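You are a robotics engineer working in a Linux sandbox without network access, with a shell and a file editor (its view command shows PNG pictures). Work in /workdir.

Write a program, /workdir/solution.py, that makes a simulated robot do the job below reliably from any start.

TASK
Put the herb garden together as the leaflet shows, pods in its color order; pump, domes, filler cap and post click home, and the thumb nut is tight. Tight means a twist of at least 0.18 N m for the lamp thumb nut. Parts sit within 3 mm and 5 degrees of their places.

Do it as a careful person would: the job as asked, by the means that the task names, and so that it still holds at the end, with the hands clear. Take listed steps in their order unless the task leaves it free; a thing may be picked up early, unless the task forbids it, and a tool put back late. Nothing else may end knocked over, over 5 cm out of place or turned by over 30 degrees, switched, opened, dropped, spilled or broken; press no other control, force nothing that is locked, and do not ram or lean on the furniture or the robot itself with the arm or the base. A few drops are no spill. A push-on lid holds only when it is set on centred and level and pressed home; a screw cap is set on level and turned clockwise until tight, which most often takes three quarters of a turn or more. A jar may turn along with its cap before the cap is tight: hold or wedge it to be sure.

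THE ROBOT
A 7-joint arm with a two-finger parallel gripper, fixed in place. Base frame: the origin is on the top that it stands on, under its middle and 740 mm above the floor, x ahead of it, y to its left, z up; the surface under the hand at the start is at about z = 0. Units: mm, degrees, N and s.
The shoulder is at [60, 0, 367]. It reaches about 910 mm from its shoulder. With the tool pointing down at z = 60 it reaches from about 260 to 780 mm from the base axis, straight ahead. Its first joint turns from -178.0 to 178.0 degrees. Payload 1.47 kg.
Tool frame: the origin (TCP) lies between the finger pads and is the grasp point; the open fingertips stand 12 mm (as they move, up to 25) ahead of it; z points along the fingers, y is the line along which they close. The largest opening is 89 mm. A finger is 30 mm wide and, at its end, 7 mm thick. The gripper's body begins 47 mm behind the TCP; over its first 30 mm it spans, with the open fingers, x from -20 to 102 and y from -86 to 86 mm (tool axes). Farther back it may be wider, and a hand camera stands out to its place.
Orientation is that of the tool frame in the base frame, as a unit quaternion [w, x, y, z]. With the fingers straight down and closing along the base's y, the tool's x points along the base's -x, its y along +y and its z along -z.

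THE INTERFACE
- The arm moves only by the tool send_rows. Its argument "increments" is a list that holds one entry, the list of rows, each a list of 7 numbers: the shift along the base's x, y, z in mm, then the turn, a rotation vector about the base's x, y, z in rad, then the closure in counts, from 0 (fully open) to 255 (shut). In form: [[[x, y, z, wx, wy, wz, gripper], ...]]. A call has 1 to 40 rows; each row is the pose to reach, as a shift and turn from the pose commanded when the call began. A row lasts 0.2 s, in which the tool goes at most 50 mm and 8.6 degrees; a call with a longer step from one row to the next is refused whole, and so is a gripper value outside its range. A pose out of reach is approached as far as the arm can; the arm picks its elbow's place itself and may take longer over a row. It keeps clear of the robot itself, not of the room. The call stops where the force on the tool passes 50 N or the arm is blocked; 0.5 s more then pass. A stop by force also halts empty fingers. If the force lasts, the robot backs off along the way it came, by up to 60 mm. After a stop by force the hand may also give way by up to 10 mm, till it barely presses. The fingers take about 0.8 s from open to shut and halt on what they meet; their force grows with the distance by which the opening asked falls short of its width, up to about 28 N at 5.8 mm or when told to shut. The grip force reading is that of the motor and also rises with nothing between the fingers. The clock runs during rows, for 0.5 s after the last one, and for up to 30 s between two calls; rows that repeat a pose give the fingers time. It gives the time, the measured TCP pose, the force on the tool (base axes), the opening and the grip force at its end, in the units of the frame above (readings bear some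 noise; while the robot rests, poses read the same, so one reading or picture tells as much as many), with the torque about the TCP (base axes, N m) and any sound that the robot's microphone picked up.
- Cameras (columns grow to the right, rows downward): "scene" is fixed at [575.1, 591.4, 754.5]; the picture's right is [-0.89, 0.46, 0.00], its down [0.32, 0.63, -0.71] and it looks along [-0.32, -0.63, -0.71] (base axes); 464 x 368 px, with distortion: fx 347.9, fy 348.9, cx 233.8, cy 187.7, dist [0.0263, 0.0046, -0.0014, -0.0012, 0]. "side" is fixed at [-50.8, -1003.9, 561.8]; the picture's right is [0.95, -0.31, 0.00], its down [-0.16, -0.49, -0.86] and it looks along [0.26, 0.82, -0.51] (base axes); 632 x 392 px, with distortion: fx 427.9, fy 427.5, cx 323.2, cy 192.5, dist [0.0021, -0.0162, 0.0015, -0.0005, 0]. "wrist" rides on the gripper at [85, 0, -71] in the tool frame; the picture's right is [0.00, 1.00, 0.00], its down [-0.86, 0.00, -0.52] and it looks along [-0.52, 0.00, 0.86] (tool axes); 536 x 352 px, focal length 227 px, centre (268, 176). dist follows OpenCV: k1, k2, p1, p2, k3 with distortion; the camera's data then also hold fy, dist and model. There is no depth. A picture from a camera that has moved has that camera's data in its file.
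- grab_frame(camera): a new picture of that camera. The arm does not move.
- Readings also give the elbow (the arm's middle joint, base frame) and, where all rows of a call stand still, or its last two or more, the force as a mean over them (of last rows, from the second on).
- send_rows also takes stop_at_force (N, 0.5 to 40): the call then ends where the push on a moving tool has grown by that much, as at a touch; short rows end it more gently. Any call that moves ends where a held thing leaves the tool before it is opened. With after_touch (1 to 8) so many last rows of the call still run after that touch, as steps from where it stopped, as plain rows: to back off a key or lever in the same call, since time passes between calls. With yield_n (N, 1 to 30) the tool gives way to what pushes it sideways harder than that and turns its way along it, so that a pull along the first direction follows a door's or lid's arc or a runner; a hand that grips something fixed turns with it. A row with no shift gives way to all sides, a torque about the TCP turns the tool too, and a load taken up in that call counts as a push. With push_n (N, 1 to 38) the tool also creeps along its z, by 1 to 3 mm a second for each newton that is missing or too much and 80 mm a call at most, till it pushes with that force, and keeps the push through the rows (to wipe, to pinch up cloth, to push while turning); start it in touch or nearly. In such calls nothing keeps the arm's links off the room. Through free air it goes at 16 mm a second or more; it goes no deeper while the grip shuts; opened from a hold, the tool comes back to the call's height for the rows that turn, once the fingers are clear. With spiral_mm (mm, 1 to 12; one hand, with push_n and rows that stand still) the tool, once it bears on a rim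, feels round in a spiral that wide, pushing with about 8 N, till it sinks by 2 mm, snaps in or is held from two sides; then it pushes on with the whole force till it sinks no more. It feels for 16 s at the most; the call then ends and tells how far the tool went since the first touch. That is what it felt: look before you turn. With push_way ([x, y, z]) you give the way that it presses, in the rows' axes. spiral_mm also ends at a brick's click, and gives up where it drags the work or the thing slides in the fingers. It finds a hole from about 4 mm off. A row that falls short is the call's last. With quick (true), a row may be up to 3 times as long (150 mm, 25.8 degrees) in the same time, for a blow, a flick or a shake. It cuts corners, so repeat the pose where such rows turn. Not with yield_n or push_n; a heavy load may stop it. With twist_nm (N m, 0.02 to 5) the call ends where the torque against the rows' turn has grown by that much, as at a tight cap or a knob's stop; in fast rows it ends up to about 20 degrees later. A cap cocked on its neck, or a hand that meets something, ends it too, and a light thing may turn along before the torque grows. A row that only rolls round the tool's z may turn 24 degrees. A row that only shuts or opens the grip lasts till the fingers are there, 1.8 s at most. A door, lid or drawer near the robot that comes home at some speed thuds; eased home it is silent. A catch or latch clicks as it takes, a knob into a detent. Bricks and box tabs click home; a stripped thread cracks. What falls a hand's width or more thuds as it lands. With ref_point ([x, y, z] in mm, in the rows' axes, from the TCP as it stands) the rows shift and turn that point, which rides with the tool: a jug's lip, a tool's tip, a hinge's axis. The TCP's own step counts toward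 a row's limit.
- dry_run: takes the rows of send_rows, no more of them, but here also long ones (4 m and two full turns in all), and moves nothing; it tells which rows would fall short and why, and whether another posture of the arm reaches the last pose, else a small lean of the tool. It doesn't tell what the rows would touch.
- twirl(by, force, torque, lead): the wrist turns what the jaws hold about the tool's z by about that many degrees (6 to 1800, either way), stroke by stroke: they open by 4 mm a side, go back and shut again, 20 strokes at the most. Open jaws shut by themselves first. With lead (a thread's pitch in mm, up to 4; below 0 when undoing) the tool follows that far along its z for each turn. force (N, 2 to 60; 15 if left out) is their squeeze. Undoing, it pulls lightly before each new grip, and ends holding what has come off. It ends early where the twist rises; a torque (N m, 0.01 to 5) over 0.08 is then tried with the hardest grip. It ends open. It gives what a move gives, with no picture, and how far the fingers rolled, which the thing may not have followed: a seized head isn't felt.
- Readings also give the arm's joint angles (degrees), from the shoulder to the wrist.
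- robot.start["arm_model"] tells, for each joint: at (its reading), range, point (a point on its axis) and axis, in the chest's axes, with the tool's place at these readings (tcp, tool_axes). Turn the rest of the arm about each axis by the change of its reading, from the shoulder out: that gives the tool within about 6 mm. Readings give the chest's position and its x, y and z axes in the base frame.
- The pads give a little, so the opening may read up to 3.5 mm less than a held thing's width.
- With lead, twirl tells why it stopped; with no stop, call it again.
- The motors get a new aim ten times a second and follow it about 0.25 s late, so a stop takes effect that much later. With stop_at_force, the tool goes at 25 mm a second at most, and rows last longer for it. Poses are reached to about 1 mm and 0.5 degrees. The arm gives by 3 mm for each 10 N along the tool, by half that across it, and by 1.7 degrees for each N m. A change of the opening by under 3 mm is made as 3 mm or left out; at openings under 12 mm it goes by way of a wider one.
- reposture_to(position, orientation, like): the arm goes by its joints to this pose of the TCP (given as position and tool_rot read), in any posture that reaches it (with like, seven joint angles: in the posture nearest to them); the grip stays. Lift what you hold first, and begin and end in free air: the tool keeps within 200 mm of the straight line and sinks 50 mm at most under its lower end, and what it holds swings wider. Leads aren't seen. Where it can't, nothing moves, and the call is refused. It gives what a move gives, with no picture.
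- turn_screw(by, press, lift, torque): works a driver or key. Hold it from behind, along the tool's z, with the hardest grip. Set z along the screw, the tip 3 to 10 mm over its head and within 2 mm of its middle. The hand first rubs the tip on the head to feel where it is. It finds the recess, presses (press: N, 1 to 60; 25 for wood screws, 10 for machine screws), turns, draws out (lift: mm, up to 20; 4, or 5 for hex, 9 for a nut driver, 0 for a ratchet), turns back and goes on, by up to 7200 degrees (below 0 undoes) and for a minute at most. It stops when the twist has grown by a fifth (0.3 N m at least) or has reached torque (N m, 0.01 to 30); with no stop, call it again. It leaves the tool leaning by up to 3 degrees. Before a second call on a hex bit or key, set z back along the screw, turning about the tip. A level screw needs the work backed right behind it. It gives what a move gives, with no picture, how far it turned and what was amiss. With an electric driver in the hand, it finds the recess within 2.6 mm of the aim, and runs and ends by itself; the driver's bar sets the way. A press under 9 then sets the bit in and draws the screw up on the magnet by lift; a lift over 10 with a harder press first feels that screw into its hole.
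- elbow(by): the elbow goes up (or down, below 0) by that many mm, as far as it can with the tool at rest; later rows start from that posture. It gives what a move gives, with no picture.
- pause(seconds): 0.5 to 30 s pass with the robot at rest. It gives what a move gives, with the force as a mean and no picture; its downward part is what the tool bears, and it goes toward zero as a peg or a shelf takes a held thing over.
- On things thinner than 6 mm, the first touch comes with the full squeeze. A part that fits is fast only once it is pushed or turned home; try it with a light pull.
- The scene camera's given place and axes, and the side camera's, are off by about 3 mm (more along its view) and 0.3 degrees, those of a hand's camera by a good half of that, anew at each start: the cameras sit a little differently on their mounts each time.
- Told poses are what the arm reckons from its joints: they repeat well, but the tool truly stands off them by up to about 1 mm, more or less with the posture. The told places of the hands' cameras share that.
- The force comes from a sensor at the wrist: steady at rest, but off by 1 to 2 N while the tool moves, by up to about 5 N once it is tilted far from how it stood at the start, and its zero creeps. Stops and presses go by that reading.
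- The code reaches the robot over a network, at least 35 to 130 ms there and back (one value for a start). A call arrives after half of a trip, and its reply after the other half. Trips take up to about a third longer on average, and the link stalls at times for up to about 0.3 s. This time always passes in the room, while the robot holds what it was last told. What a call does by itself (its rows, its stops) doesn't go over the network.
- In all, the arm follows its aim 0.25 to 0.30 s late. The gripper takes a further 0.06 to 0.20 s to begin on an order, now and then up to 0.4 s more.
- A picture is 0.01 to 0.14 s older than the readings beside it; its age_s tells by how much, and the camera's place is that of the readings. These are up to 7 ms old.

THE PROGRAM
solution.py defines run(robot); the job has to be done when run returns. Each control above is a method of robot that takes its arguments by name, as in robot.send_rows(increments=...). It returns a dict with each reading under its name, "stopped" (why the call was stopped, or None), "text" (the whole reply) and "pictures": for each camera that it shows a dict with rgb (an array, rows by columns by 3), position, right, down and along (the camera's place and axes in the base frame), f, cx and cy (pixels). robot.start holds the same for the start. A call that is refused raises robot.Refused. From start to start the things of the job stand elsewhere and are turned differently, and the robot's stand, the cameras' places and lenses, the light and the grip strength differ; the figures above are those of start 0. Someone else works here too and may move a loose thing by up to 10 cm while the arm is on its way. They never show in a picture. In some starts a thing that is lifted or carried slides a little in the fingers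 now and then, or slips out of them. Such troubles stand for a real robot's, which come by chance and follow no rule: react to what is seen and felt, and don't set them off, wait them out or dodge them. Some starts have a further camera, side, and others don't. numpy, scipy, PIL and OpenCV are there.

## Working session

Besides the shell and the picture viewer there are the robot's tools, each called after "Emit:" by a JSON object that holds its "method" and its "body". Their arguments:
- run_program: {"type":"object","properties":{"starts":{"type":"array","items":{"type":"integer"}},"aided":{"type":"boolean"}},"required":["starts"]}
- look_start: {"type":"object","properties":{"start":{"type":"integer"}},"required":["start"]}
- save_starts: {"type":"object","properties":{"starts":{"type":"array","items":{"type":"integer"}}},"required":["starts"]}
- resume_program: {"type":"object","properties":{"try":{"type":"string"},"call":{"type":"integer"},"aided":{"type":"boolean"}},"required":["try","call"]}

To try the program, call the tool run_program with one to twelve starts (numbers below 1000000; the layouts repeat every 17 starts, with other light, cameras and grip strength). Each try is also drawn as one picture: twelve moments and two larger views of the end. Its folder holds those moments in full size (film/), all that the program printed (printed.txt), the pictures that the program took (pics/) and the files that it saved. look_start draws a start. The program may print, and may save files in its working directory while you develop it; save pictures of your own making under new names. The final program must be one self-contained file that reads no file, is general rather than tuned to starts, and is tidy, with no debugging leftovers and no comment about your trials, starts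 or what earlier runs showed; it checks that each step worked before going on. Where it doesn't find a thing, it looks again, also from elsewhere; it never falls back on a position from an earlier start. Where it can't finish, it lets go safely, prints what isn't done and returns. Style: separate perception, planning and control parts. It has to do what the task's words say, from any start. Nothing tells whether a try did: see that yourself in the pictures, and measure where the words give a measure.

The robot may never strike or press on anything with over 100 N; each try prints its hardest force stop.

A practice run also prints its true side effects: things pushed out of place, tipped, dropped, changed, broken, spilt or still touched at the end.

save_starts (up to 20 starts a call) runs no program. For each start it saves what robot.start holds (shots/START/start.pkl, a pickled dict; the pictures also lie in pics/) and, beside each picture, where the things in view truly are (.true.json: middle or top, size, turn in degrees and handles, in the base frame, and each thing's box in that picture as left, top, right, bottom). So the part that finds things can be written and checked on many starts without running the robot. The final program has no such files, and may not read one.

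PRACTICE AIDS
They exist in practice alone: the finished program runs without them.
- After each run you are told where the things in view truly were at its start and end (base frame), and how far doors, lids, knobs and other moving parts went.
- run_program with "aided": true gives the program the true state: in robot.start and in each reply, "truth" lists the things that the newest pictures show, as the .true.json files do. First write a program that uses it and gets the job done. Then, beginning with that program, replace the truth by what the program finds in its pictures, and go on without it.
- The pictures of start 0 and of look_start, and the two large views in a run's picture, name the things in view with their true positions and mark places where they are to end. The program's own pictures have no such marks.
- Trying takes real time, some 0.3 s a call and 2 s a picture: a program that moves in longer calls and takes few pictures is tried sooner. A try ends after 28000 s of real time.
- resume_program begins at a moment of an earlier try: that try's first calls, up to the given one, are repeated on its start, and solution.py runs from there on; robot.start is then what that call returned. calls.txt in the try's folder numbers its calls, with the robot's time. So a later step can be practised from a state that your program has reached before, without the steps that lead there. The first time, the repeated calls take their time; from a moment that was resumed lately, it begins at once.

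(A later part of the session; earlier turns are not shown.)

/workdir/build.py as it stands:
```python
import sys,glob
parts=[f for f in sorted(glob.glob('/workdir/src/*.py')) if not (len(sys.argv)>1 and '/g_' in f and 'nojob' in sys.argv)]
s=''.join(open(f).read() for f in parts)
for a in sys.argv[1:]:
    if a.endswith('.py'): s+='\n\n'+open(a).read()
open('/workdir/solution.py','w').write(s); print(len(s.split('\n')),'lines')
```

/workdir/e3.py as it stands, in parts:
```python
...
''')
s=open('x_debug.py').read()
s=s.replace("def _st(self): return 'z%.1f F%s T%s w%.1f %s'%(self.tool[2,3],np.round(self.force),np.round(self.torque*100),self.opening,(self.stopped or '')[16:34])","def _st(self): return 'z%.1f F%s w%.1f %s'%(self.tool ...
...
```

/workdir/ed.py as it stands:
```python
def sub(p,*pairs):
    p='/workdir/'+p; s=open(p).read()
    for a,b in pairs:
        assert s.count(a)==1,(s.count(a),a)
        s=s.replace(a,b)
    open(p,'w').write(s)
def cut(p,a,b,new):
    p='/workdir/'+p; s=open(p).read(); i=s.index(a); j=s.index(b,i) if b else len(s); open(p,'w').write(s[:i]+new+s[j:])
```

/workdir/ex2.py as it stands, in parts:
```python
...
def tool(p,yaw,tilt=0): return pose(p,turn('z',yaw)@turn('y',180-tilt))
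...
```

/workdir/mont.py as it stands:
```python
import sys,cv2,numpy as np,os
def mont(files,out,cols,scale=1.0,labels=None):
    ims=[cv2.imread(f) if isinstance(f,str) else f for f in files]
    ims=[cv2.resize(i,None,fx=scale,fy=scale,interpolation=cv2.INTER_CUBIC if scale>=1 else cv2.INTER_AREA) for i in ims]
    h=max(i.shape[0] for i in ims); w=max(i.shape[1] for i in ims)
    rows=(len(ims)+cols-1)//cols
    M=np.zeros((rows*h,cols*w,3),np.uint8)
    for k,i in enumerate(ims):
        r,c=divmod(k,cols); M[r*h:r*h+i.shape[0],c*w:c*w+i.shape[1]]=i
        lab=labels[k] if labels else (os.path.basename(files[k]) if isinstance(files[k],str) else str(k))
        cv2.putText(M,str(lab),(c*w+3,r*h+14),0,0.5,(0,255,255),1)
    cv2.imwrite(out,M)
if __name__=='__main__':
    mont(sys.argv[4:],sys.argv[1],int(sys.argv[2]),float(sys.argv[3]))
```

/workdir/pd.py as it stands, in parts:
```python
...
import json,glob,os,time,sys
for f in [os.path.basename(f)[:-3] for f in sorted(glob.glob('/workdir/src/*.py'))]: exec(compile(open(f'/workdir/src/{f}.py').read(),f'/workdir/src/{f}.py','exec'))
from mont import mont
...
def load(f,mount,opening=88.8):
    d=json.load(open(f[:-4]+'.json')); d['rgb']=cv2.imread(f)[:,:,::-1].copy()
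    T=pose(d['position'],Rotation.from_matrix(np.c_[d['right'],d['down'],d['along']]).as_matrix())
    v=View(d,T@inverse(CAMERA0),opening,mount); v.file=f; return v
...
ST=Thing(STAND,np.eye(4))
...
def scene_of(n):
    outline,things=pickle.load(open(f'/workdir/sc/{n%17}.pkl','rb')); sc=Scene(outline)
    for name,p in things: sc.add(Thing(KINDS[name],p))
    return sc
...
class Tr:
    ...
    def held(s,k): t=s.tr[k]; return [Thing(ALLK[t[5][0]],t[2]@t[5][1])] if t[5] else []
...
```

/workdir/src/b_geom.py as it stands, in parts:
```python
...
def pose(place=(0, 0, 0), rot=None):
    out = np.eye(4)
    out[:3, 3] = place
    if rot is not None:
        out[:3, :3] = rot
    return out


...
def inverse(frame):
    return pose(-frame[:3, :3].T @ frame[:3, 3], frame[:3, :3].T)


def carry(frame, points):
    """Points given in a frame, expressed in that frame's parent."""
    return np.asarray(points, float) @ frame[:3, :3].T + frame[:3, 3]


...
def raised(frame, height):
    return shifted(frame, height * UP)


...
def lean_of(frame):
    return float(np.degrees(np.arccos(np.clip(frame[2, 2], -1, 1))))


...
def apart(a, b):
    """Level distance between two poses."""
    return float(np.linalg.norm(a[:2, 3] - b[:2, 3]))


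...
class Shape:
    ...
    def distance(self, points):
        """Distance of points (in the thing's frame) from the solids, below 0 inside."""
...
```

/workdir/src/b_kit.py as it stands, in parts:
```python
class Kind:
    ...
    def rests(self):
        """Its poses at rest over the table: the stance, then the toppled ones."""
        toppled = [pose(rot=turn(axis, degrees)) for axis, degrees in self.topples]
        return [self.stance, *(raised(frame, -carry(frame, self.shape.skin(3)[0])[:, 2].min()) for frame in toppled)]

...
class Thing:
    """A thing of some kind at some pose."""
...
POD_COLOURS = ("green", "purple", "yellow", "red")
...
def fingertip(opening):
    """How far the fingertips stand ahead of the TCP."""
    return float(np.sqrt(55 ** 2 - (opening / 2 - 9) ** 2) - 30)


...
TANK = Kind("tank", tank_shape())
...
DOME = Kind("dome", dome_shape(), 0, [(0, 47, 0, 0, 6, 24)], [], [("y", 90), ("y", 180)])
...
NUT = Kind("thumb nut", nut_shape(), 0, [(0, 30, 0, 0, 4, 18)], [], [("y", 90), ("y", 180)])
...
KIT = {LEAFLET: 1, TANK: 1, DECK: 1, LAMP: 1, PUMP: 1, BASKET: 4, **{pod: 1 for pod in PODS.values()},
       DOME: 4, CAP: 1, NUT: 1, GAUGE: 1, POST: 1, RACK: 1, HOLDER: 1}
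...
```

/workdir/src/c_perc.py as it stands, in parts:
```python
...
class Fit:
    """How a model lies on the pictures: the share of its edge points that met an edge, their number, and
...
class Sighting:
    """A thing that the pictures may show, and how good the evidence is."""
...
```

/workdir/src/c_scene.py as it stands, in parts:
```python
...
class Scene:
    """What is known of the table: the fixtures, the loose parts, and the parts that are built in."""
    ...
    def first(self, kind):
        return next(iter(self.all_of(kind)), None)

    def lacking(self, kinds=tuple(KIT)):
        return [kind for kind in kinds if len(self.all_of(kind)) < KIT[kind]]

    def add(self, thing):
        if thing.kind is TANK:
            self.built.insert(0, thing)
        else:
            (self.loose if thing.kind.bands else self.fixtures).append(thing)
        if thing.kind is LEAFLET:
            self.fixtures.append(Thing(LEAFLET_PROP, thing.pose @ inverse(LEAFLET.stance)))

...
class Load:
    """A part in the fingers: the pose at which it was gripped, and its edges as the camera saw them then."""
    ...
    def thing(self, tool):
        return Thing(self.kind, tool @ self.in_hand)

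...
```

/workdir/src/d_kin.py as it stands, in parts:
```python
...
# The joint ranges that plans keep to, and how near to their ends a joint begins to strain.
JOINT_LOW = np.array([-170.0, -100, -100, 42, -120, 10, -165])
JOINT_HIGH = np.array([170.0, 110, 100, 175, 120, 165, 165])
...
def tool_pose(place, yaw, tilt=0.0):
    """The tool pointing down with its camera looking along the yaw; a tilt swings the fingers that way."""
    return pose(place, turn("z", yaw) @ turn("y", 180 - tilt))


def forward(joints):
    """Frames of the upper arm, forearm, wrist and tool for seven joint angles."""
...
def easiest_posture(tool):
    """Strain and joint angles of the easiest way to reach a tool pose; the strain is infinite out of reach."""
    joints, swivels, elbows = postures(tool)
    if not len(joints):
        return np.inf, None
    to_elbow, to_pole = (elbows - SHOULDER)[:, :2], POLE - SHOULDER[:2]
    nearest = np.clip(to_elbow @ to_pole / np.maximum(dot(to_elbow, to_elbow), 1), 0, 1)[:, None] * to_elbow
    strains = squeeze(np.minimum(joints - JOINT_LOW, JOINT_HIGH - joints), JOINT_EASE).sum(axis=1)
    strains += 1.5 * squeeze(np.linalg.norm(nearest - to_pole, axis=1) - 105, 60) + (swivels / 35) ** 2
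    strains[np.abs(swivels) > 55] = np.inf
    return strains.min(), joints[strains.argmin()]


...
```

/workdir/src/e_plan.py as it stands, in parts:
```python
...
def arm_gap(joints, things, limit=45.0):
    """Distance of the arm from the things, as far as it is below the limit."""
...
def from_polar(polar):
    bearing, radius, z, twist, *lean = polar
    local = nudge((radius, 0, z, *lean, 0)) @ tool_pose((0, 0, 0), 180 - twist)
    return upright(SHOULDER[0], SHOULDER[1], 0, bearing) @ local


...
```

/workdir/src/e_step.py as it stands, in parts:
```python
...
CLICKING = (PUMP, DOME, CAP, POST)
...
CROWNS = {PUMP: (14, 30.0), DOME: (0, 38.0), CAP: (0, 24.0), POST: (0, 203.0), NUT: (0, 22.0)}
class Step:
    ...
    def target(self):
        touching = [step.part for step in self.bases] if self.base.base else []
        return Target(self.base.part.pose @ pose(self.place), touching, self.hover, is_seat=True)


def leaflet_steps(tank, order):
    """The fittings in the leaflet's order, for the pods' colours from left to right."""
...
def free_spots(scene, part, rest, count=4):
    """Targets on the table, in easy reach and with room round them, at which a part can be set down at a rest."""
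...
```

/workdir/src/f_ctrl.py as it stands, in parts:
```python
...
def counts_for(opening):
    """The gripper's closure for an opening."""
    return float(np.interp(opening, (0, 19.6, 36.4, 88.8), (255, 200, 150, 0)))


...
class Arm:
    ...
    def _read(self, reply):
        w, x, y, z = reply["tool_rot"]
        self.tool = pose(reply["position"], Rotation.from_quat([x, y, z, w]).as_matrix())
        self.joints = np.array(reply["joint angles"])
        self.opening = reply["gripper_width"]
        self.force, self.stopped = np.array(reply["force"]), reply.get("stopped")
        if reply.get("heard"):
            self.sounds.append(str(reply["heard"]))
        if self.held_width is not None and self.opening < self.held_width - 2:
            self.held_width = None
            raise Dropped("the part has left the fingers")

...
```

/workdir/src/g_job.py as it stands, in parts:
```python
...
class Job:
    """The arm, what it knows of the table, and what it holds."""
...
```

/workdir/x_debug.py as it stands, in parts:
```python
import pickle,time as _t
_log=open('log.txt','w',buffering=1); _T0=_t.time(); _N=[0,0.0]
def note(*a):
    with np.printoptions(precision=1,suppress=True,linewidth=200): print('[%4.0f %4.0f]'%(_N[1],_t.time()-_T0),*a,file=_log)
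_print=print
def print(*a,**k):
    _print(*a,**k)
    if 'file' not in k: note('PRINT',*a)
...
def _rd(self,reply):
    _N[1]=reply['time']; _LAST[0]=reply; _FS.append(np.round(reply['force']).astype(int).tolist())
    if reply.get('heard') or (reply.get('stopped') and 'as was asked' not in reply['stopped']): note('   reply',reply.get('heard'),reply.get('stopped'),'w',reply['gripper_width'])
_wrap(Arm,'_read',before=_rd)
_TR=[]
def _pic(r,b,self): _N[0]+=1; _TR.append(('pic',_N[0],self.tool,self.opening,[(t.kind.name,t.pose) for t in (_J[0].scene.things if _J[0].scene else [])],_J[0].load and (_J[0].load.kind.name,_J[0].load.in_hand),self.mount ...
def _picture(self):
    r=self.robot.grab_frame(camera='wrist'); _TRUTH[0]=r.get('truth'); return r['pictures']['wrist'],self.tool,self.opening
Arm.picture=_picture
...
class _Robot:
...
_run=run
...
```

Emit:
{"method": "run_program", "body": {"starts": [36]}}

```text
start 36: the program ran to its end; ended at 22 s after 49 calls; force stops 0; side effects: none; picture: runs/024_start36/film.png
truly, at the start (base frame, mm): herb garden tank middle [281.0, -306.0, 44.0], turned -82.0 degrees; planting deck middle [311.0, -39.0, 18.0], turned -7.0 degrees; grow basket middle [202.0, -528.0, 29.0], turned -91.0 degrees; basil seed pod middle [180.0, -681.0, 32.0], turned 87.0 degrees; grow basket middle [-2.0, -498.0, 29.0], turned -29.0 degrees; chive seed pod middle [103.0, -359.0, 32.0], turned 18.0 degrees; grow basket middle [113.0, -608.0, 29.0], turned 131.0 degrees; dill seed pod middle [444.0, -657.0, 32.0], turned 105.0 degrees; grow basket middle [215.0, -608.0, 29.0], turned 4.0 degrees; thyme seed pod middle [500.0, -628.0, 32.0], turned -170.0 degrees; water gauge middle [424.0, -583.0, 57.0], turned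 -97.0 degrees; grow lamp middle [446.0, -310.0, 12.0], turned -90.0 degrees; water pump middle [254.0, -782.0, 20.0], turned 100.0 degrees; grow dome middle [346.0, 228.0, 19.0], turned 1.0 degrees; grow dome middle [222.0, 102.0, 19.0], turned -114.0 degrees; grow dome middle [349.0, 119.0, 19.0], turned -117.0 degrees
truly, at the end (base frame, mm): herb garden tank middle [281.0, -306.0, 44.0], turned -82.0 degrees; planting deck middle [311.0, -39.0, 18.0], turned -7.0 degrees; grow basket middle [202.0, -528.0, 29.0], turned -91.0 degrees; basil seed pod middle [180.0, -681.0, 32.0], turned 87.0 degrees; grow basket middle [-2.0, -498.0, 29.0], turned -29.0 degrees; chive seed pod middle [103.0, -359.0, 32.0], turned 18.0 degrees; grow basket middle [113.0, -608.0, 29.0], turned 131.0 degrees; dill seed pod middle [444.0, -657.0, 32.0], turned 105.0 degrees; grow basket middle [215.0, -608.0, 29.0], turned 4.0 degrees; thyme seed pod middle [500.0, -628.0, 32.0], turned -170.0 degrees; water gauge middle [424.0, -583.0, 57.0], turned -97.0 degrees; grow lamp middle [446.0, -310.0, 12.0], turned -90.0 degrees; water pump middle [254.0, -782.0, 20.0], turned 100.0 degrees; grow dome middle [346.0, 228.0, 19.0], turned 1.0 degrees; grow dome middle [222.0, 102.0, 19.0], turned -114.0 degrees; grow dome middle [349.0, 119.0, 19.0], turned -117.0 degrees
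```

```bash
cd /workdir; cut -c1-250 runs/024_start36/log.txt | head -22
```

```text
b -16 tw 138 [-24. -26.   8. 140.   4.  66. 135.]
{'stopped': None, 'text': 'every row is in reach', 'every row is in reach': ''}
 r 190 n0 7 every row is in reach
 r 205 n0 6 every row is in reach
 r 220 n0 6 every row is in reach
 r 240 n0 5 every row is in reach
 r 260 n0 4 every row is in reach
 r 280 n0 3 every row is in reach
 r 300 n0 3 every row is in reach
b -16 tw 0 [-15. -26.  -1. 140.  -0.  66.   0.]
 r 190 n0 7 every row is in reach
 r 205 n0 6 every row is in reach
 r 220 n0 6 every row is in reach
 r 240 n0 5 every row is in reach
 r 260 n0 4 every row is in reach
 r 280 n0 3 every row is in reach
 r 300 n0 3 every row is in reach
b -16 tw -138 [  -6.  -26.   -9.  140.   -4.   66. -134.]
 r 190 n0 7 every row is in reach
 r 205 n0 6 every row is in reach
 r 220 n0 6 every row is in reach
 r 240 n0 5 every row is in reach
```

```bash
cd /workdir; grep -v "every row is in reach" runs/024_start36/log.txt | cut -c1-380
```

```text
b -16 tw 138 [-24. -26.   8. 140.   4.  66. 135.]
b -16 tw 0 [-15. -26.  -1. 140.  -0.  66.   0.]
b -16 tw -138 [  -6.  -26.   -9.  140.   -4.   66. -134.]
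b -16 tw 70 [-20. -26.   4. 140.   2.  66.  68.]
b 40 tw 12 [ 39. -26.   1. 140.   0.  66.  12.]
b -60 tw 100 [-62. -26.   2. 140.   1.  66.  99.]
 r 190 n0 7 would fall short: row 17, 18, 19, 20 (row 17: the arm would meet the robot's body; short by 16.0 mm and 0.0 degrees; no clear posture reaches the last pose from here)
 r 205 n0 6 would fall short: row 16, 17, 18, 19 (row 16: the arm would meet the robot's body; short by 6.0 mm and 0.0 degrees; no clear posture reaches the last pose from here; it does with the tool turned by [6.0, 14.0, 0.0] degrees about the base axes)
 r 220 n0 6 would fall short: row 19 (row 19: the arm would meet the robot's body; short by 21.0 mm and 0.0 degrees; no clear posture reaches the last pose from here; it does with the tool turned by [-14.0, 6.0, 0.0] degrees about the base axes)
```

```bash
cd /workdir; sed -i 's/JOINT_LOW = np.array(\[-170.0, -100, -100, 42, -120, 10, -165\])/JOINT_LOW = np.array([-170.0, -100, -100, 42, -120, -8, -165])/' src/d_kin.py; python3 - <<'EOF'
from pd import *
import pickle
st=pickle.load(open(glob.glob('shots/*/start.pkl')[0],'rb'))
print([j['range'] for j in st['arm_model']['joints']] if 'joints' in st['arm_model'] else st['arm_model'].keys())
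for z in (40,130,280):
  for r in (170,190,205,220,240,280):
    s,j=easiest_posture(from_polar(np.array([-16,r,z,100,0,0.]))); print(z,r,round(s,2),j is not None and j.round(), j is not None and round(arm_gap(j,[ST],100)))
EOF
```

```text
dict_keys(['at', 'range', 'point', 'axis', 'slides', 'tcp', 'tool_axes'])
40 170 1.33 [ 41.  19. -30. 168. 116.  10.  12.] 54
40 190 0.91 [ 39.  19. -29. 166. 108.  10.  18.] 74
40 205 0.66 [ 31.  19. -24. 164. 103.   8.  21.] 85
40 220 0.45 [ 35.  20. -29. 163.  97.  10.  27.] 91
40 240 0.24 [ 28.  20. -24. 161.  88.   8.  33.] 100
40 280 0.1 [ 25.  22. -25. 157.  73.  10.  45.] 100
130 170 inf [-114.  -47.   77.  170. -111.  -50. -165.] 54
130 190 inf [-118.  -52.   82.  166. -108.  -56. -165.] 74
130 205 inf [-120.  -57.   85.  163. -105.  -60. -165.] 89
130 220 1.96 [ 30. -38. -65. 175. -59.  41. 138.] 30
130 240 1.01 [-30. -19.  19. 175.  15.  24.  90.] 24
130 280 0.39 [-19. -10.   3. 167.   1.  22.  99.] 63
280 170 0.83 [ -7. -70.  -8. 171.  -8.  79. 108.] 47
280 190 0.63 [ -6. -63.  -9. 169.  -8.  75. 108.] 55
280 205 0.49 [ -6. -58.  -9. 167.  -8.  71. 108.] 62
280 220 0.37 [ -5. -54. -10. 165.  -9.  68. 108.] 71
280 240 0.23 [ -9. -47.  -7. 163.  -6.  65. 105.] 64
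280 280 0.04 [ -7. -36.  -8. 157.  -6.  60. 105.] 80
```

```bash
cd /workdir; python3 - <<'EOF'
from ed import *
sub('src/d_kin.py',("    strains[np.abs(swivels) > 55] = np.inf\n","    strains += (joints[:, 2] / 170) ** 2 + (joints[:, 4] / 140) ** 2\n    strains[np.abs(swivels) > 55] = np.inf\n"))
sub('x_debug.py',("'w',reply['gripper_width'])","'w',reply['gripper_width'],np.round(reply['joint angles']) if 'blocked' in str(reply.get('stopped')) else '')"))
EOF
(for n in "0 1 2 3 4 5 6 7" "8 9 10 11 12 13 14 15 16"; do python3 p1.py $n & done; wait) 2>&1 | sed 's/ [a-z-]*:[01]\.[0-9]\/[0-9]*\(\[[0-9+s]*\]\)\?\( \|$\)/ /g; s/ [a-z-]*:[01]\.[0-9]\/[0-9]*\(\[[0-9+s]*\]\)\?\( \|$\)/ /g' | cut -c1-330
```

```text
8 29 bask:2.4/22 yell:2.1/22
9 18 
10 27 yell(stage):1.7/32 thum(stage):1.1/12
0 93 pump(stage):1.0/0[27+0s] pump:2.3/12 deck:2.2/22 press-dome:0.8/22 gaug:2.2/32[8+0s]
11 37 pump(stage):0.8/12[10+0s] deck:none thum(stage):1.1/22
1 27 bask:2.6/32 gree(stage):2.4/32 
12 31 gaug:none post:none thum(stage):0.6/12
2 30 pump(stage):1.9/32 thum(stage):3.0/32
13 25 deck:2.9/22 gaug:none post:none
14 22 bask:2.0/22 gaug:none post:none
3 40 
15 42 gree(stage):1.7/32 
4 60 pump(stage):0.6/12[9+0s] red lamp:1.9/12
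5 31 purp:2.0/22 
16 50 deck:2.7/22 lamp:2.0/12
6 43 
7 52 deck:2.4/22 lamp:2.0/12
```

```bash
cd /workdir; python3 build.py x_debug.py; cp -r src old/src_ctx6a
```

```text
2551 lines
```

Emit:
{"method": "run_program", "body": {"starts": [34,35,39,40,41,43], "aided": true}}

```text
start 34: the program crashed; ended at 44 s after 38 calls; force stops 0; side effects: none; picture: runs/025_start34/film.png
truly, at the start (base frame, mm): herb garden tank middle [250.0, -92.0, 44.0], turned -84.0 degrees; planting deck middle [315.0, 165.0, 18.0], turned 0.0 degrees; grow basket middle [-5.0, -373.0, 29.0], turned -31.0 degrees; basil seed pod middle [396.0, -467.0, 32.0], turned 131.0 degrees; grow basket middle [165.0, -299.0, 29.0], turned -177.0 degrees; chive seed pod middle [558.0, -347.0, 32.0], turned -111.0 degrees; grow basket middle [129.0, -492.0, 29.0], turned -76.0 degrees; dill seed pod middle [62.0, -473.0, 32.0], turned 69.0 degrees; grow basket middle [222.0, -417.0, 29.0], turned 53.0 degrees; thyme seed pod middle [137.0, -605.0, 32.0], turned 112.0 degrees; water gauge middle [397.0, -383.0, 57.0], turned -94.0 degrees; grow lamp middle [438.0, -95.0, 12.0], turned -95.0 degrees; water pump middle [101.0, -229.0, 20.0], turned -152.0 degrees; grow dome middle [203.0, 290.0, 19.0], turned -69.0 degrees; grow dome middle [314.0, 334.0, 19.0], turned -168.0 degrees; grow dome middle [435.0, 313.0, 19.0], turned 102.0 degrees
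truly, at the end (base frame, mm): herb garden tank middle [250.0, -92.0, 44.0], turned -84.0 degrees; planting deck middle [315.0, 165.0, 18.0], turned 0.0 degrees; grow basket middle [-5.0, -373.0, 29.0], turned -31.0 degrees; basil seed pod middle [396.0, -467.0, 32.0], turned 131.0 degrees; grow basket middle [165.0, -299.0, 29.0], turned -177.0 degrees; chive seed pod middle [558.0, -347.0, 32.0], turned -111.0 degrees; grow basket middle [129.0, -492.0, 29.0], turned -76.0 degrees; dill seed pod middle [62.0, -473.0, 32.0], turned 69.0 degrees; grow basket middle [222.0, -417.0, 29.0], turned 53.0 degrees; thyme seed pod middle [137.0, -605.0, 32.0], turned 112.0 degrees; water gauge middle [397.0, -383.0, 57.0], turned -94.0 degrees; grow lamp middle [438.0, -95.0, 12.0], turned -95.0 degrees; water pump middle [101.0, -229.0, 20.0], turned -152.0 degrees; grow dome middle [203.0, 290.0, 19.0], turned -69.0 degrees; grow dome middle [314.0, 334.0, 19.0], turned -168.0 degrees; grow dome middle [435.0, 313.0, 19.0], turned 102.0 degrees
Traceback (most recent call last):
  File "solution.py", line 2550, in run
    def run(robot): _run(_Robot(robot))
                    ~~~~^^^^^^^^^^^^^^^
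  File "solution.py", line 2475, in run
    if not job.attempt(step.name, functools.partial(job.advance, step), 12):
           ~~~~~~~~~~~^^^^^^^^^^^^^^^^^^^^^^^^^^^^^^^^^^^^^^^^^^^^^^^^^^^^^
  File "solution.py", line 2069, in attempt
    action()
    ~~~~~~^^
  File "solution.py", line 2450, in advance
    self.fetch(step)
    ~~~~~~~~~~^^^^^^
  File "solution.py", line 2240, in fetch
    transfer = plan_step(self.scene, step)
  File "solution.py", line 2495, in g
    if after: after(r,b,*a,**k)
              ~~~~~^^^^^^^^^^^^
  File "solution.py", line 2527, in <lambda>
    _wrap(None,'plan_step',lambda r,b,sc,step:note('plan',step.name,r and ('%.1f tilt %d at'%(r.strain,round(180-lean_of(r.grip.frame))),np.round(r.part.middle[:2]).tolist(),'stage' if r.target.on_table else '')))
                                                                                                                                                                                         ^^^^^^^^^^^^^^^^^
AttributeError: 'Target' object has no attribute 'on_table'

start 35: the program crashed; ended at 43 s after 35 calls; force stops 0; side effects: none; picture: runs/025_start35/film.png
truly, at the start (base frame, mm): herb garden tank middle [413.0, -7.0, 44.0], turned -44.0 degrees; planting deck middle [256.0, 214.0, 18.0], turned 50.0 degrees; grow basket middle [494.0, -366.0, 29.0], turned -99.0 degrees; basil seed pod middle [853.0, -187.0, 32.0], turned 165.0 degrees; grow basket middle [282.0, -138.0, 29.0], turned -11.0 degrees; chive seed pod middle [422.0, -195.0, 32.0], turned 116.0 degrees; grow basket middle [605.0, -245.0, 29.0], turned -54.0 degrees; dill seed pod middle [805.0, -253.0, 32.0], turned -149.0 degrees; grow basket middle [750.0, -435.0, 29.0], turned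 48.0 degrees; thyme seed pod middle [779.0, 4.0, 32.0], turned -132.0 degrees; water gauge middle [721.0, -157.0, 57.0], turned -50.0 degrees; grow lamp middle [535.0, 97.0, 12.0], turned -45.0 degrees; water pump middle [641.0, -388.0, 20.0], turned 134.0 degrees; grow dome middle [103.0, 401.0, 19.0], turned 59.0 degrees; grow dome middle [93.0, 258.0, 19.0], turned 173.0 degrees; grow dome middle [153.0, 320.0, 19.0], turned -41.0 degrees
truly, at the end (base frame, mm): herb garden tank middle [413.0, -7.0, 44.0], turned -44.0 degrees; planting deck middle [256.0, 214.0, 18.0], turned 50.0 degrees; grow basket middle [494.0, -366.0, 29.0], turned -99.0 degrees; basil seed pod middle [853.0, -187.0, 32.0], turned 165.0 degrees; grow basket middle [282.0, -138.0, 29.0], turned -11.0 degrees; chive seed pod middle [422.0, -195.0, 32.0], turned 116.0 degrees; grow basket middle [605.0, -245.0, 29.0], turned -54.0 degrees; dill seed pod middle [805.0, -253.0, 32.0], turned -149.0 degrees; grow basket middle [750.0, -435.0, 29.0], turned 48.0 degrees; thyme seed pod middle [779.0, 4.0, 32.0], turned -132.0 degrees; water gauge middle [721.0, -157.0, 57.0], turned -50.0 degrees; grow lamp middle [535.0, 97.0, 12.0], turned -45.0 degrees; water pump middle [641.0, -388.0, 20.0], turned 134.0 degrees; grow dome middle [103.0, 401.0, 19.0], turned 59.0 degrees; grow dome middle [93.0, 258.0, 19.0], turned 173.0 degrees; grow dome middle [153.0, 320.0, 19.0], turned -41.0 degrees
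Traceback (most recent call last):
  File "solution.py", line 2550, in run
    def run(robot): _run(_Robot(robot))
                    ~~~~^^^^^^^^^^^^^^^
  File "solution.py", line 2475, in run
    if not job.attempt(step.name, functools.partial(job.advance, step), 12):
           ~~~~~~~~~~~^^^^^^^^^^^^^^^^^^^^^^^^^^^^^^^^^^^^^^^^^^^^^^^^^^^^^
  File "solution.py", line 2069, in attempt
    action()
    ~~~~~~^^
  File "solution.py", line 2450, in advance
    self.fetch(step)
    ~~~~~~~~~~^^^^^^
  File "solution.py", line 2240, in fetch
    transfer = plan_step(self.scene, step)
  File "solution.py", line 2495, in g
    if after: after(r,b,*a,**k)
              ~~~~~^^^^^^^^^^^^
  File "solution.py", line 2527, in <lambda>
    _wrap(None,'plan_step',lambda r,b,sc,step:note('plan',step.name,r and ('%.1f tilt %d at'%(r.strain,round(180-lean_of(r.grip.frame))),np.round(r.part.middle[:2]).tolist(),'stage' if r.target.on_table else '')))
                                                                                                                                                                                         ^^^^^^^^^^^^^^^^^
AttributeError: 'Target' object has no attribute 'on_table'

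start 39: the program crashed; ended at 39 s after 35 calls; force stops 0; side effects: none; picture: runs/025_start39/film.png
truly, at the start (base frame, mm): herb garden tank middle [390.0, -10.0, 44.0], turned -53.0 degrees; planting deck middle [247.0, 198.0, 18.0], turned 45.0 degrees; grow basket middle [577.0, -480.0, 29.0], turned -89.0 degrees; basil seed pod middle [688.0, -387.0, 32.0], turned -153.0 degrees; grow basket middle [544.0, -322.0, 29.0], turned 144.0 degrees; chive seed pod middle [848.0, -75.0, 32.0], turned 7.0 degrees; grow basket middle [481.0, -377.0, 29.0], turned 79.0 degrees; dill seed pod middle [579.0, -238.0, 32.0], turned 128.0 degrees; grow basket middle [825.0, -186.0, 29.0], turned 96.0 degrees; thyme seed pod middle [387.0, -247.0, 32.0], turned 11.0 degrees; water gauge middle [727.0, -146.0, 57.0], turned -59.0 degrees; grow lamp middle [536.0, 89.0, 12.0], turned -45.0 degrees; water pump middle [284.0, -172.0, 20.0], turned 100.0 degrees; grow dome middle [80.0, 248.0, 19.0], turned -67.0 degrees; grow dome middle [86.0, 367.0, 19.0], turned 81.0 degrees; grow dome middle [169.0, 306.0, 19.0], turned -56.0 degrees
truly, at the end (base frame, mm): herb garden tank middle [390.0, -10.0, 44.0], turned -53.0 degrees; planting deck middle [247.0, 198.0, 18.0], turned 45.0 degrees; grow basket middle [577.0, -480.0, 29.0], turned -89.0 degrees; basil seed pod middle [688.0, -387.0, 32.0], turned -153.0 degrees; grow basket middle [544.0, -322.0, 29.0], turned 144.0 degrees; chive seed pod middle [848.0, -75.0, 32.0], turned 7.0 degrees; grow basket middle [481.0, -377.0, 29.0], turned 79.0 degrees; dill seed pod middle [579.0, -238.0, 32.0], turned 128.0 degrees; grow basket middle [825.0, -186.0, 29.0], turned 96.0 degrees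; thyme seed pod middle [387.0, -247.0, 32.0], turned 11.0 degrees; water gauge middle [727.0, -146.0, 57.0], turned -59.0 degrees; grow lamp middle [536.0, 89.0, 12.0], turned -45.0 degrees; water pump middle [284.0, -172.0, 20.0], turned 100.0 degrees; grow dome middle [80.0, 248.0, 19.0], turned -67.0 degrees; grow dome middle [86.0, 367.0, 19.0], turned 81.0 degrees; grow dome middle [169.0, 306.0, 19.0], turned -56.0 degrees
Traceback (most recent call last):
  File "solution.py", line 2550, in run
    def run(robot): _run(_Robot(robot))
                    ~~~~^^^^^^^^^^^^^^^
  File "solution.py", line 2475, in run
    if not job.attempt(step.name, functools.partial(job.advance, step), 12):
           ~~~~~~~~~~~^^^^^^^^^^^^^^^^^^^^^^^^^^^^^^^^^^^^^^^^^^^^^^^^^^^^^
  File "solution.py", line 2069, in attempt
    action()
    ~~~~~~^^
  File "solution.py", line 2450, in advance
    self.fetch(step)
    ~~~~~~~~~~^^^^^^
  File "solution.py", line 2240, in fetch
    transfer = plan_step(self.scene, step)
  File "solution.py", line 2495, in g
    if after: after(r,b,*a,**k)
              ~~~~~^^^^^^^^^^^^
  File "solution.py", line 2527, in <lambda>
    _wrap(None,'plan_step',lambda r,b,sc,step:note('plan',step.name,r and ('%.1f tilt %d at'%(r.strain,round(180-lean_of(r.grip.frame))),np.round(r.part.middle[:2]).tolist(),'stage' if r.target.on_table else '')))
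                                                                                                                                                                                         ^^^^^^^^^^^^^^^^^
AttributeError: 'Target' object has no attribute 'on_table'

start 40: the program crashed; ended at 40 s after 36 calls; force stops 0; side effects: none; picture: runs/025_start40/film.png
truly, at the start (base frame, mm): herb garden tank middle [263.0, -174.0, 44.0], turned -92.0 degrees; planting deck middle [316.0, 77.0, 18.0], turned 2.0 degrees; grow basket middle [99.0, -266.0, 29.0], turned -121.0 degrees; basil seed pod middle [238.0, -588.0, 32.0], turned -40.0 degrees; grow basket middle [176.0, -498.0, 29.0], turned -116.0 degrees; chive seed pod middle [87.0, -353.0, 32.0], turned 95.0 degrees; grow basket middle [5.0, -627.0, 29.0], turned -113.0 degrees; dill seed pod middle [121.0, -585.0, 32.0], turned -60.0 degrees; grow basket middle [425.0, -586.0, 29.0], turned 104.0 degrees; thyme seed pod middle [237.0, -688.0, 32.0], turned 86.0 degrees; water gauge middle [410.0, -476.0, 57.0], turned -99.0 degrees; grow lamp middle [433.0, -182.0, 12.0], turned -88.0 degrees; water pump middle [174.0, -407.0, 20.0], turned 171.0 degrees; grow dome middle [174.0, 204.0, 19.0], turned -78.0 degrees; grow dome middle [349.0, 248.0, 19.0], turned 77.0 degrees; grow dome middle [527.0, 105.0, 19.0], turned 46.0 degrees
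truly, at the end (base frame, mm): herb garden tank middle [263.0, -174.0, 44.0], turned -92.0 degrees; planting deck middle [316.0, 77.0, 18.0], turned 2.0 degrees; grow basket middle [99.0, -266.0, 29.0], turned -121.0 degrees; basil seed pod middle [238.0, -588.0, 32.0], turned -40.0 degrees; grow basket middle [176.0, -498.0, 29.0], turned -116.0 degrees; chive seed pod middle [87.0, -353.0, 32.0], turned 95.0 degrees; grow basket middle [5.0, -627.0, 29.0], turned -113.0 degrees; dill seed pod middle [121.0, -585.0, 32.0], turned -60.0 degrees; grow basket middle [425.0, -586.0, 29.0], turned 104.0 degrees; thyme seed pod middle [237.0, -688.0, 32.0], turned 86.0 degrees; water gauge middle [410.0, -476.0, 57.0], turned -99.0 degrees; grow lamp middle [433.0, -182.0, 12.0], turned -88.0 degrees; water pump middle [174.0, -407.0, 20.0], turned 171.0 degrees; grow dome middle [174.0, 204.0, 19.0], turned -78.0 degrees; grow dome middle [349.0, 248.0, 19.0], turned 77.0 degrees; grow dome middle [527.0, 105.0, 19.0], turned 46.0 degrees
Traceback (most recent call last):
  File "solution.py", line 2550, in run
    def run(robot): _run(_Robot(robot))
                    ~~~~^^^^^^^^^^^^^^^
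  File "solution.py", line 2475, in run
    if not job.attempt(step.name, functools.partial(job.advance, step), 12):
           ~~~~~~~~~~~^^^^^^^^^^^^^^^^^^^^^^^^^^^^^^^^^^^^^^^^^^^^^^^^^^^^^
  File "solution.py", line 2069, in attempt
    action()
    ~~~~~~^^
  File "solution.py", line 2450, in advance
    self.fetch(step)
    ~~~~~~~~~~^^^^^^
  File "solution.py", line 2240, in fetch
    transfer = plan_step(self.scene, step)
  File "solution.py", line 2495, in g
    if after: after(r,b,*a,**k)
              ~~~~~^^^^^^^^^^^^
  File "solution.py", line 2527, in <lambda>
    _wrap(None,'plan_step',lambda r,b,sc,step:note('plan',step.name,r and ('%.1f tilt %d at'%(r.strain,round(180-lean_of(r.grip.frame))),np.round(r.part.middle[:2]).tolist(),'stage' if r.target.on_table else '')))
                                                                                                                                                                                         ^^^^^^^^^^^^^^^^^
AttributeError: 'Target' object has no attribute 'on_table'

start 41: the program crashed; ended at 38 s after 35 calls; force stops 0; side effects: none; picture: runs/025_start41/film.png
truly, at the start (base frame, mm): herb garden tank middle [287.0, -93.0, 44.0], turned -88.0 degrees; planting deck middle [240.0, 169.0, 18.0], turned -3.0 degrees; grow basket middle [247.0, -313.0, 29.0], turned -91.0 degrees; basil seed pod middle [144.0, -401.0, 32.0], turned 59.0 degrees; grow basket middle [208.0, -634.0, 29.0], turned 100.0 degrees; chive seed pod middle [481.0, -461.0, 32.0], turned -76.0 degrees; grow basket middle [117.0, -187.0, 29.0], turned -46.0 degrees; dill seed pod middle [381.0, -624.0, 32.0], turned 76.0 degrees; grow basket middle [412.0, -517.0, 29.0], turned -113.0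 degrees; thyme seed pod middle [127.0, -282.0, 32.0], turned -117.0 degrees; water gauge middle [423.0, -380.0, 57.0], turned -79.0 degrees; grow lamp middle [446.0, -121.0, 12.0], turned -92.0 degrees; water pump middle [50.0, -409.0, 20.0], turned -119.0 degrees; grow dome middle [158.0, 322.0, 19.0], turned 104.0 degrees; grow dome middle [237.0, 354.0, 19.0], turned 74.0 degrees; grow dome middle [514.0, 243.0, 19.0], turned -127.0 degrees
truly, at the end (base frame, mm): herb garden tank middle [287.0, -93.0, 44.0], turned -88.0 degrees; planting deck middle [240.0, 169.0, 18.0], turned -3.0 degrees; grow basket middle [247.0, -313.0, 29.0], turned -91.0 degrees; basil seed pod middle [144.0, -401.0, 32.0], turned 59.0 degrees; grow basket middle [208.0, -634.0, 29.0], turned 100.0 degrees; chive seed pod middle [481.0, -461.0, 32.0], turned -76.0 degrees; grow basket middle [117.0, -187.0, 29.0], turned -46.0 degrees; dill seed pod middle [381.0, -624.0, 32.0], turned 76.0 degrees; grow basket middle [412.0, -517.0, 29.0], turned -113.0 degrees; thyme seed pod middle [127.0, -282.0, 32.0], turned -117.0 degrees; water gauge middle [423.0, -380.0, 57.0], turned -79.0 degrees; grow lamp middle [446.0, -121.0, 12.0], turned -92.0 degrees; water pump middle [50.0, -409.0, 20.0], turned -119.0 degrees; grow dome middle [158.0, 322.0, 19.0], turned 104.0 degrees; grow dome middle [237.0, 354.0, 19.0], turned 74.0 degrees; grow dome middle [514.0, 243.0, 19.0], turned -127.0 degrees
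Traceback (most recent call last):
  File "solution.py", line 2550, in run
    def run(robot): _run(_Robot(robot))
                    ~~~~^^^^^^^^^^^^^^^
  File "solution.py", line 2475, in run
    if not job.attempt(step.name, functools.partial(job.advance, step), 12):
           ~~~~~~~~~~~^^^^^^^^^^^^^^^^^^^^^^^^^^^^^^^^^^^^^^^^^^^^^^^^^^^^^
  File "solution.py", line 2069, in attempt
    action()
    ~~~~~~^^
  File "solution.py", line 2450, in advance
    self.fetch(step)
    ~~~~~~~~~~^^^^^^
  File "solution.py", line 2240, in fetch
    transfer = plan_step(self.scene, step)
  File "solution.py", line 2495, in g
    if after: after(r,b,*a,**k)
              ~~~~~^^^^^^^^^^^^
  File "solution.py", line 2527, in <lambda>
    _wrap(None,'plan_step',lambda r,b,sc,step:note('plan',step.name,r and ('%.1f tilt %d at'%(r.strain,round(180-lean_of(r.grip.frame))),np.round(r.part.middle[:2]).tolist(),'stage' if r.target.on_table else '')))
                                                                                                                                                                                         ^^^^^^^^^^^^^^^^^
AttributeError: 'Target' object has no attribute 'on_table'

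start 43: the program crashed; ended at 40 s after 35 calls; force stops 0; side effects: none; picture: runs/025_start43/film.png
truly, at the start (base frame, mm): herb garden tank middle [48.0, -289.0, 44.0], turned 4.0 degrees; planting deck middle [302.0, -2.0, 18.0], turned -5.0 degrees; grow basket middle [5.0, -504.0, 29.0], turned -121.0 degrees; basil seed pod middle [170.0, -444.0, 32.0], turned -77.0 degrees; grow basket middle [126.0, -785.0, 29.0], turned 33.0 degrees; chive seed pod middle [396.0, -613.0, 32.0], turned 77.0 degrees; grow basket middle [318.0, -284.0, 29.0], turned -124.0 degrees; dill seed pod middle [276.0, -379.0, 32.0], turned 143.0 degrees; grow basket middle [148.0, -510.0, 29.0], turned -84.0 degrees; thyme seed pod middle [459.0, -621.0, 32.0], turned -5.0 degrees; water gauge middle [428.0, -517.0, 57.0], turned -96.0 degrees; grow lamp middle [442.0, -269.0, 12.0], turned -92.0 degrees; water pump middle [18.0, -620.0, 20.0], turned -67.0 degrees; grow dome middle [471.0, 167.0, 19.0], turned 56.0 degrees; grow dome middle [311.0, -179.0, 19.0], turned -29.0 degrees; grow dome middle [385.0, 121.0, 19.0], turned 93.0 degrees
truly, at the end (base frame, mm): herb garden tank middle [48.0, -289.0, 44.0], turned 4.0 degrees; planting deck middle [302.0, -2.0, 18.0], turned -5.0 degrees; grow basket middle [5.0, -504.0, 29.0], turned -121.0 degrees; basil seed pod middle [170.0, -444.0, 32.0], turned -77.0 degrees; grow basket middle [126.0, -785.0, 29.0], turned 33.0 degrees; chive seed pod middle [396.0, -613.0, 32.0], turned 77.0 degrees; grow basket middle [318.0, -284.0, 29.0], turned -124.0 degrees; dill seed pod middle [276.0, -379.0, 32.0], turned 143.0 degrees; grow basket middle [148.0, -510.0, 29.0], turned -84.0 degrees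; thyme seed pod middle [459.0, -621.0, 32.0], turned -5.0 degrees; water gauge middle [428.0, -517.0, 57.0], turned -96.0 degrees; grow lamp middle [442.0, -269.0, 12.0], turned -92.0 degrees; water pump middle [18.0, -620.0, 20.0], turned -67.0 degrees; grow dome middle [471.0, 167.0, 19.0], turned 56.0 degrees; grow dome middle [311.0, -179.0, 19.0], turned -29.0 degrees; grow dome middle [385.0, 121.0, 19.0], turned 93.0 degrees
Traceback (most recent call last):
  File "solution.py", line 2550, in run
    def run(robot): _run(_Robot(robot))
                    ~~~~^^^^^^^^^^^^^^^
  File "solution.py", line 2475, in run
    if not job.attempt(step.name, functools.partial(job.advance, step), 12):
           ~~~~~~~~~~~^^^^^^^^^^^^^^^^^^^^^^^^^^^^^^^^^^^^^^^^^^^^^^^^^^^^^
  File "solution.py", line 2069, in attempt
    action()
    ~~~~~~^^
  File "solution.py", line 2450, in advance
    self.fetch(step)
    ~~~~~~~~~~^^^^^^
  File "solution.py", line 2240, in fetch
    transfer = plan_step(self.scene, step)
  File "solution.py", line 2495, in g
    if after: after(r,b,*a,**k)
              ~~~~~^^^^^^^^^^^^
  File "solution.py", line 2527, in <lambda>
    _wrap(None,'plan_step',lambda r,b,sc,step:note('plan',step.name,r and ('%.1f tilt %d at'%(r.strain,round(180-lean_of(r.grip.frame))),np.round(r.part.middle[:2]).tolist(),'stage' if r.target.on_table else '')))
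                                                                                                                                                                                         ^^^^^^^^^^^^^^^^^
AttributeError: 'Target' object has no attribute 'on_table'
```

```bash
cd /workdir; python3 - <<'EOF'
from ed import *
sub('x_debug.py',("'stage' if r.target.on_table else ''","'' if r.target.is_seat else 'stage lean %d'%lean_of(r.target.pose),'lean %d'%lean_of(r.part.pose)"),
("        if after: after(r,b,*a,**k)\n","        try:\n            if after: after(r,b,*a,**k)\n        except Exception as e: note('LOGERR',name,repr(e))\n"),
("def run(robot): _run(_Robot(robot))","def run(robot):\n    import traceback\n    try: _run(_Robot(robot))\n    except Exception: note('CRASH',traceback.format_exc()); _print('CRASH')"))
EOF
cat > mock.py <<'EOF'
"""kinematic mock: python3 mock.py layout [fault ...]; fault = drop:kind:rest | proud:kind | block:kind | jam"""
import sys,os,pickle,glob
os.makedirs('/tmp/mk',exist_ok=True); os.chdir('/tmp/mk')
exec(''.join(open(f).read() for f in sorted(glob.glob('/workdir/src/*.py'))))
KINDS={k.name:k for k in KIT}
def scene_of(n):
    outline,things=pickle.load(open(f'/workdir/sc/{n%17}.pkl','rb')); sc=Scene(outline)
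    for name,p in things: sc.add(Thing(KINDS[name],p))
    return sc
F=[f.replace('_',' ').split(':') for f in sys.argv[2:]]; TRUE=scene_of(int(sys.argv[1]))
def fault(a,k=None):
    for f in F:
        if f[0]==a and (k is None or f[1]==k.name): F.remove(f); return f
class R:
    class Refused(Exception): pass
    def __init__(s):
        s.tool=tool_pose((400,-100,330),90); s.w=88.8; s.c=0; s.held=None; s.t=0; s.parts=TRUE.loose; s.turns=0; s.fast=[]; s.start=s.rep()
    def rep(s,stopped=None,heard=None,f=0):
        x,y,z,w=Rotation.from_matrix(s.tool[:3,:3]).as_quat(); j=easiest_posture(s.tool)[1]; s.j=j if j is not None else s.j; s.t+=1
        if s.held: s.held[0].pose=s.tool@s.held[1]
        return {'time':s.t,'tool_rot':[w,x,y,z],'position':s.tool[:3,3].tolist(),'joint angles':s.j,'gripper_width':s.w,'force':[0,0,f],'stopped':stopped,'heard':heard}
    def step(s): return next(st for st in J.steps if not st.done)
    def floor(s):
        if s.held:
            p=Thing(s.held[0].kind,s.tool@s.held[1]); t=s.step().target.pose
            low=p.pose[2,3]-t[2,3]-(10 if p.kind is NUT else 1.4*(p.kind in CLICKING)) if apart(p.pose,t)<5 else carry(p.pose,p.kind.skin)[:,2].min()
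            return s.tool[2,3]-low+(20 if getattr(s,'blocked',0) and apart(p.pose,t)<5 else 0)
        for p in s.parts:
            tip=carry(s.tool,(0,0,fingertip(s.w)))
            if s.w<15 and p.kind is s.step().kind and p.kind in CROWNS and np.linalg.norm(tip[:2]-p.pose[:2,3])<20: return s.tool[2,3]-(tip[2]-abs(s.tool[2,0])*14-p.pose[2,3]-CROWNS[p.kind][1])
        return -1e9
    def send_rows(s,increments,stop_at_force=None,**k):
        rows=np.array(increments[0]); assert 1<=len(rows)<=40; T=s.tool; c=rows[-1,6]
        d=np.diff(np.vstack([np.zeros(6),rows[:,:6]]),axis=0); assert np.linalg.norm(d[:,:3],axis=1).max()<=50 and np.degrees(np.linalg.norm(d[:,3:],axis=1)).max()<12
        if c!=s.c:
            s.c=c; s.w=float(np.interp(c,(0,150,200,255),(88.8,36.4,19.6,0)))
            if s.held and s.w>s.held[2]:
                if fault('proud',s.held[0].kind): s.held[0].pose=raised(s.held[0].pose,8)
                s.held=None; s.blocked=0
            elif c in (255,counts_for(42)):
                for p in s.parts:
                    if p.distance(np.array([carry(s.tool,(0,0,z)) for z in (5,10,15,20)])).min()<9 and s.tool[2,3]<carry(p.pose,p.kind.skin)[:,2].max()+20: s.w=G[0].width-1; s.held=(p,inverse(s.tool)@p.pose,s.w); s.blocked=fault('block',p.kind)
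        fl=s.floor(); s.tool=pose(T[:3,3]+rows[-1,:3],cv2.Rodrigues(rows[-1,3:6])[0]@T[:3,:3])
        if s.held and rows[-1,2]>50:
            f=fault('drop',s.held[0].kind)
            if f: p=s.held[0]; p.pose=free_spots(TRUE,p,p.kind.rests[int(f[2])])[1].pose; s.held=None; s.w=0; return s.rep('held thing left')
        if s.tool[2,3]<fl-1e-6:
            s.tool[2,3]=fl
            if stop_at_force: return s.rep('the force changed by as much as was asked')
            st=s.step()
            if st.kind in CLICKING and not getattr(s,'blocked',0) and (not s.held or st.kind is not DOME): return s.rep(None,'snap')
            return s.rep(f=50)
        return s.rep()
    def reposture_to(s,position,orientation,like): s.tool=forward(np.array(like))[3]; return s.rep()
    def grab_frame(s,camera): return {'pictures':{'wrist':None}}
    def twirl(s,by,torque,lead):
        p=s.held[0] if s.held else next(p for p in s.parts if p.kind is NUT); s.held=None; s.w=44; s.c=counts_for(44); s.turns=max(0,s.turns+by)
        p.pose=raised(s.step().target.pose,max(0,10-s.turns/180))
        return s.rep('twist rose' if s.turns>=1800 or fault('jam') else 'no room' if fault('room') else None)
class View:
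    def __init__(s,pic,tool,opening,mount): s.tool=tool
def sight_again(scene,thing,views,shift=4):
    ok=any(p.kind is thing.kind and np.linalg.norm(p.middle-thing.middle)<5 for p in ROB.parts); return Sighting(Thing(thing.kind,thing.pose),ok*1.,Fit(ok*1.,50))
def align(*a): return Fit(1,50)
def likeness_of(*a): return None
Load.follow=lambda s,v:None
def read_table(scene,views,*a,**k):
    for p in ROB.parts:
        if scene.lacking([p.kind]) and not any(t.kind is p.kind and np.linalg.norm(p.middle-t.middle)<15 for t in scene.things): scene.add(Thing(p.kind,p.pose))
def find_again(*a): return True
def _survey(self):
    global J; J=self; self.scene=scene_of(int(sys.argv[1])); self.steps=leaflet_steps(self.scene.first(TANK),POD_COLOURS)
Job.survey=_survey
G=[None]; _tk=Job.take
def _take(self,t,**k): G[0]=t.grip; return _tk(self,t,**k)
Job.take=_take
exec(open('/workdir/x_debug.py').read().replace("_log=open('log.txt'","_log=open('log%s.txt'%sys.argv[1]").replace("; pickle.dump(_TR,open('trace.pkl','wb'))",""))
ROB=R(); run(ROB)
EOF
(python3 mock.py 9 proud:dome block:green_pod jam drop:basket:1 drop:filler_cap:2 & python3 mock.py 8 room drop:red_pod:1 drop:pump:3 drop:gauge:1 drop:post:1 drop:thumb_nut:2 drop:dome:2; wait); grep -h -A12 "CRASH" /tmp/mk/log*.txt | tail -24;  grep -h LOGERR /tmp/mk/log*.txt | cut -c12- | sort | uniq -c
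```

```text
pump: the part has left the fingers
red pod: the part has left the fingers
dome 1: the part has left the fingers
gauge: the part has left the fingers
post: the part has left the fingers
thumb nut: the part has left the fingers
The herb garden is put together.
basket 1: the part has left the fingers
green pod: the part stops 21 mm above its seat
green pod: the part stops 21 mm above its seat
dome 1: the part is not seen in its seat
dome 1: there is no free way
dome 1: there is no free way
dome 1: there is no free way
dome 1: there is no free way
dome 1: there is no free way
dome 1: there is no free way
dome 1: there is no free way
dome 1: there is no free way
dome 1: there is no free way
dome 1: there is no free way
dome 1: there is no free way
standing down: there is no free way
standing down: there is no free way
standing down: there is no free way
Not done: dome 1, dome 2, dome 3, dome 4, gauge, filler cap, post, lamp, thumb nut.
     42  LOGERR follow IndexError('list index out of range')
```

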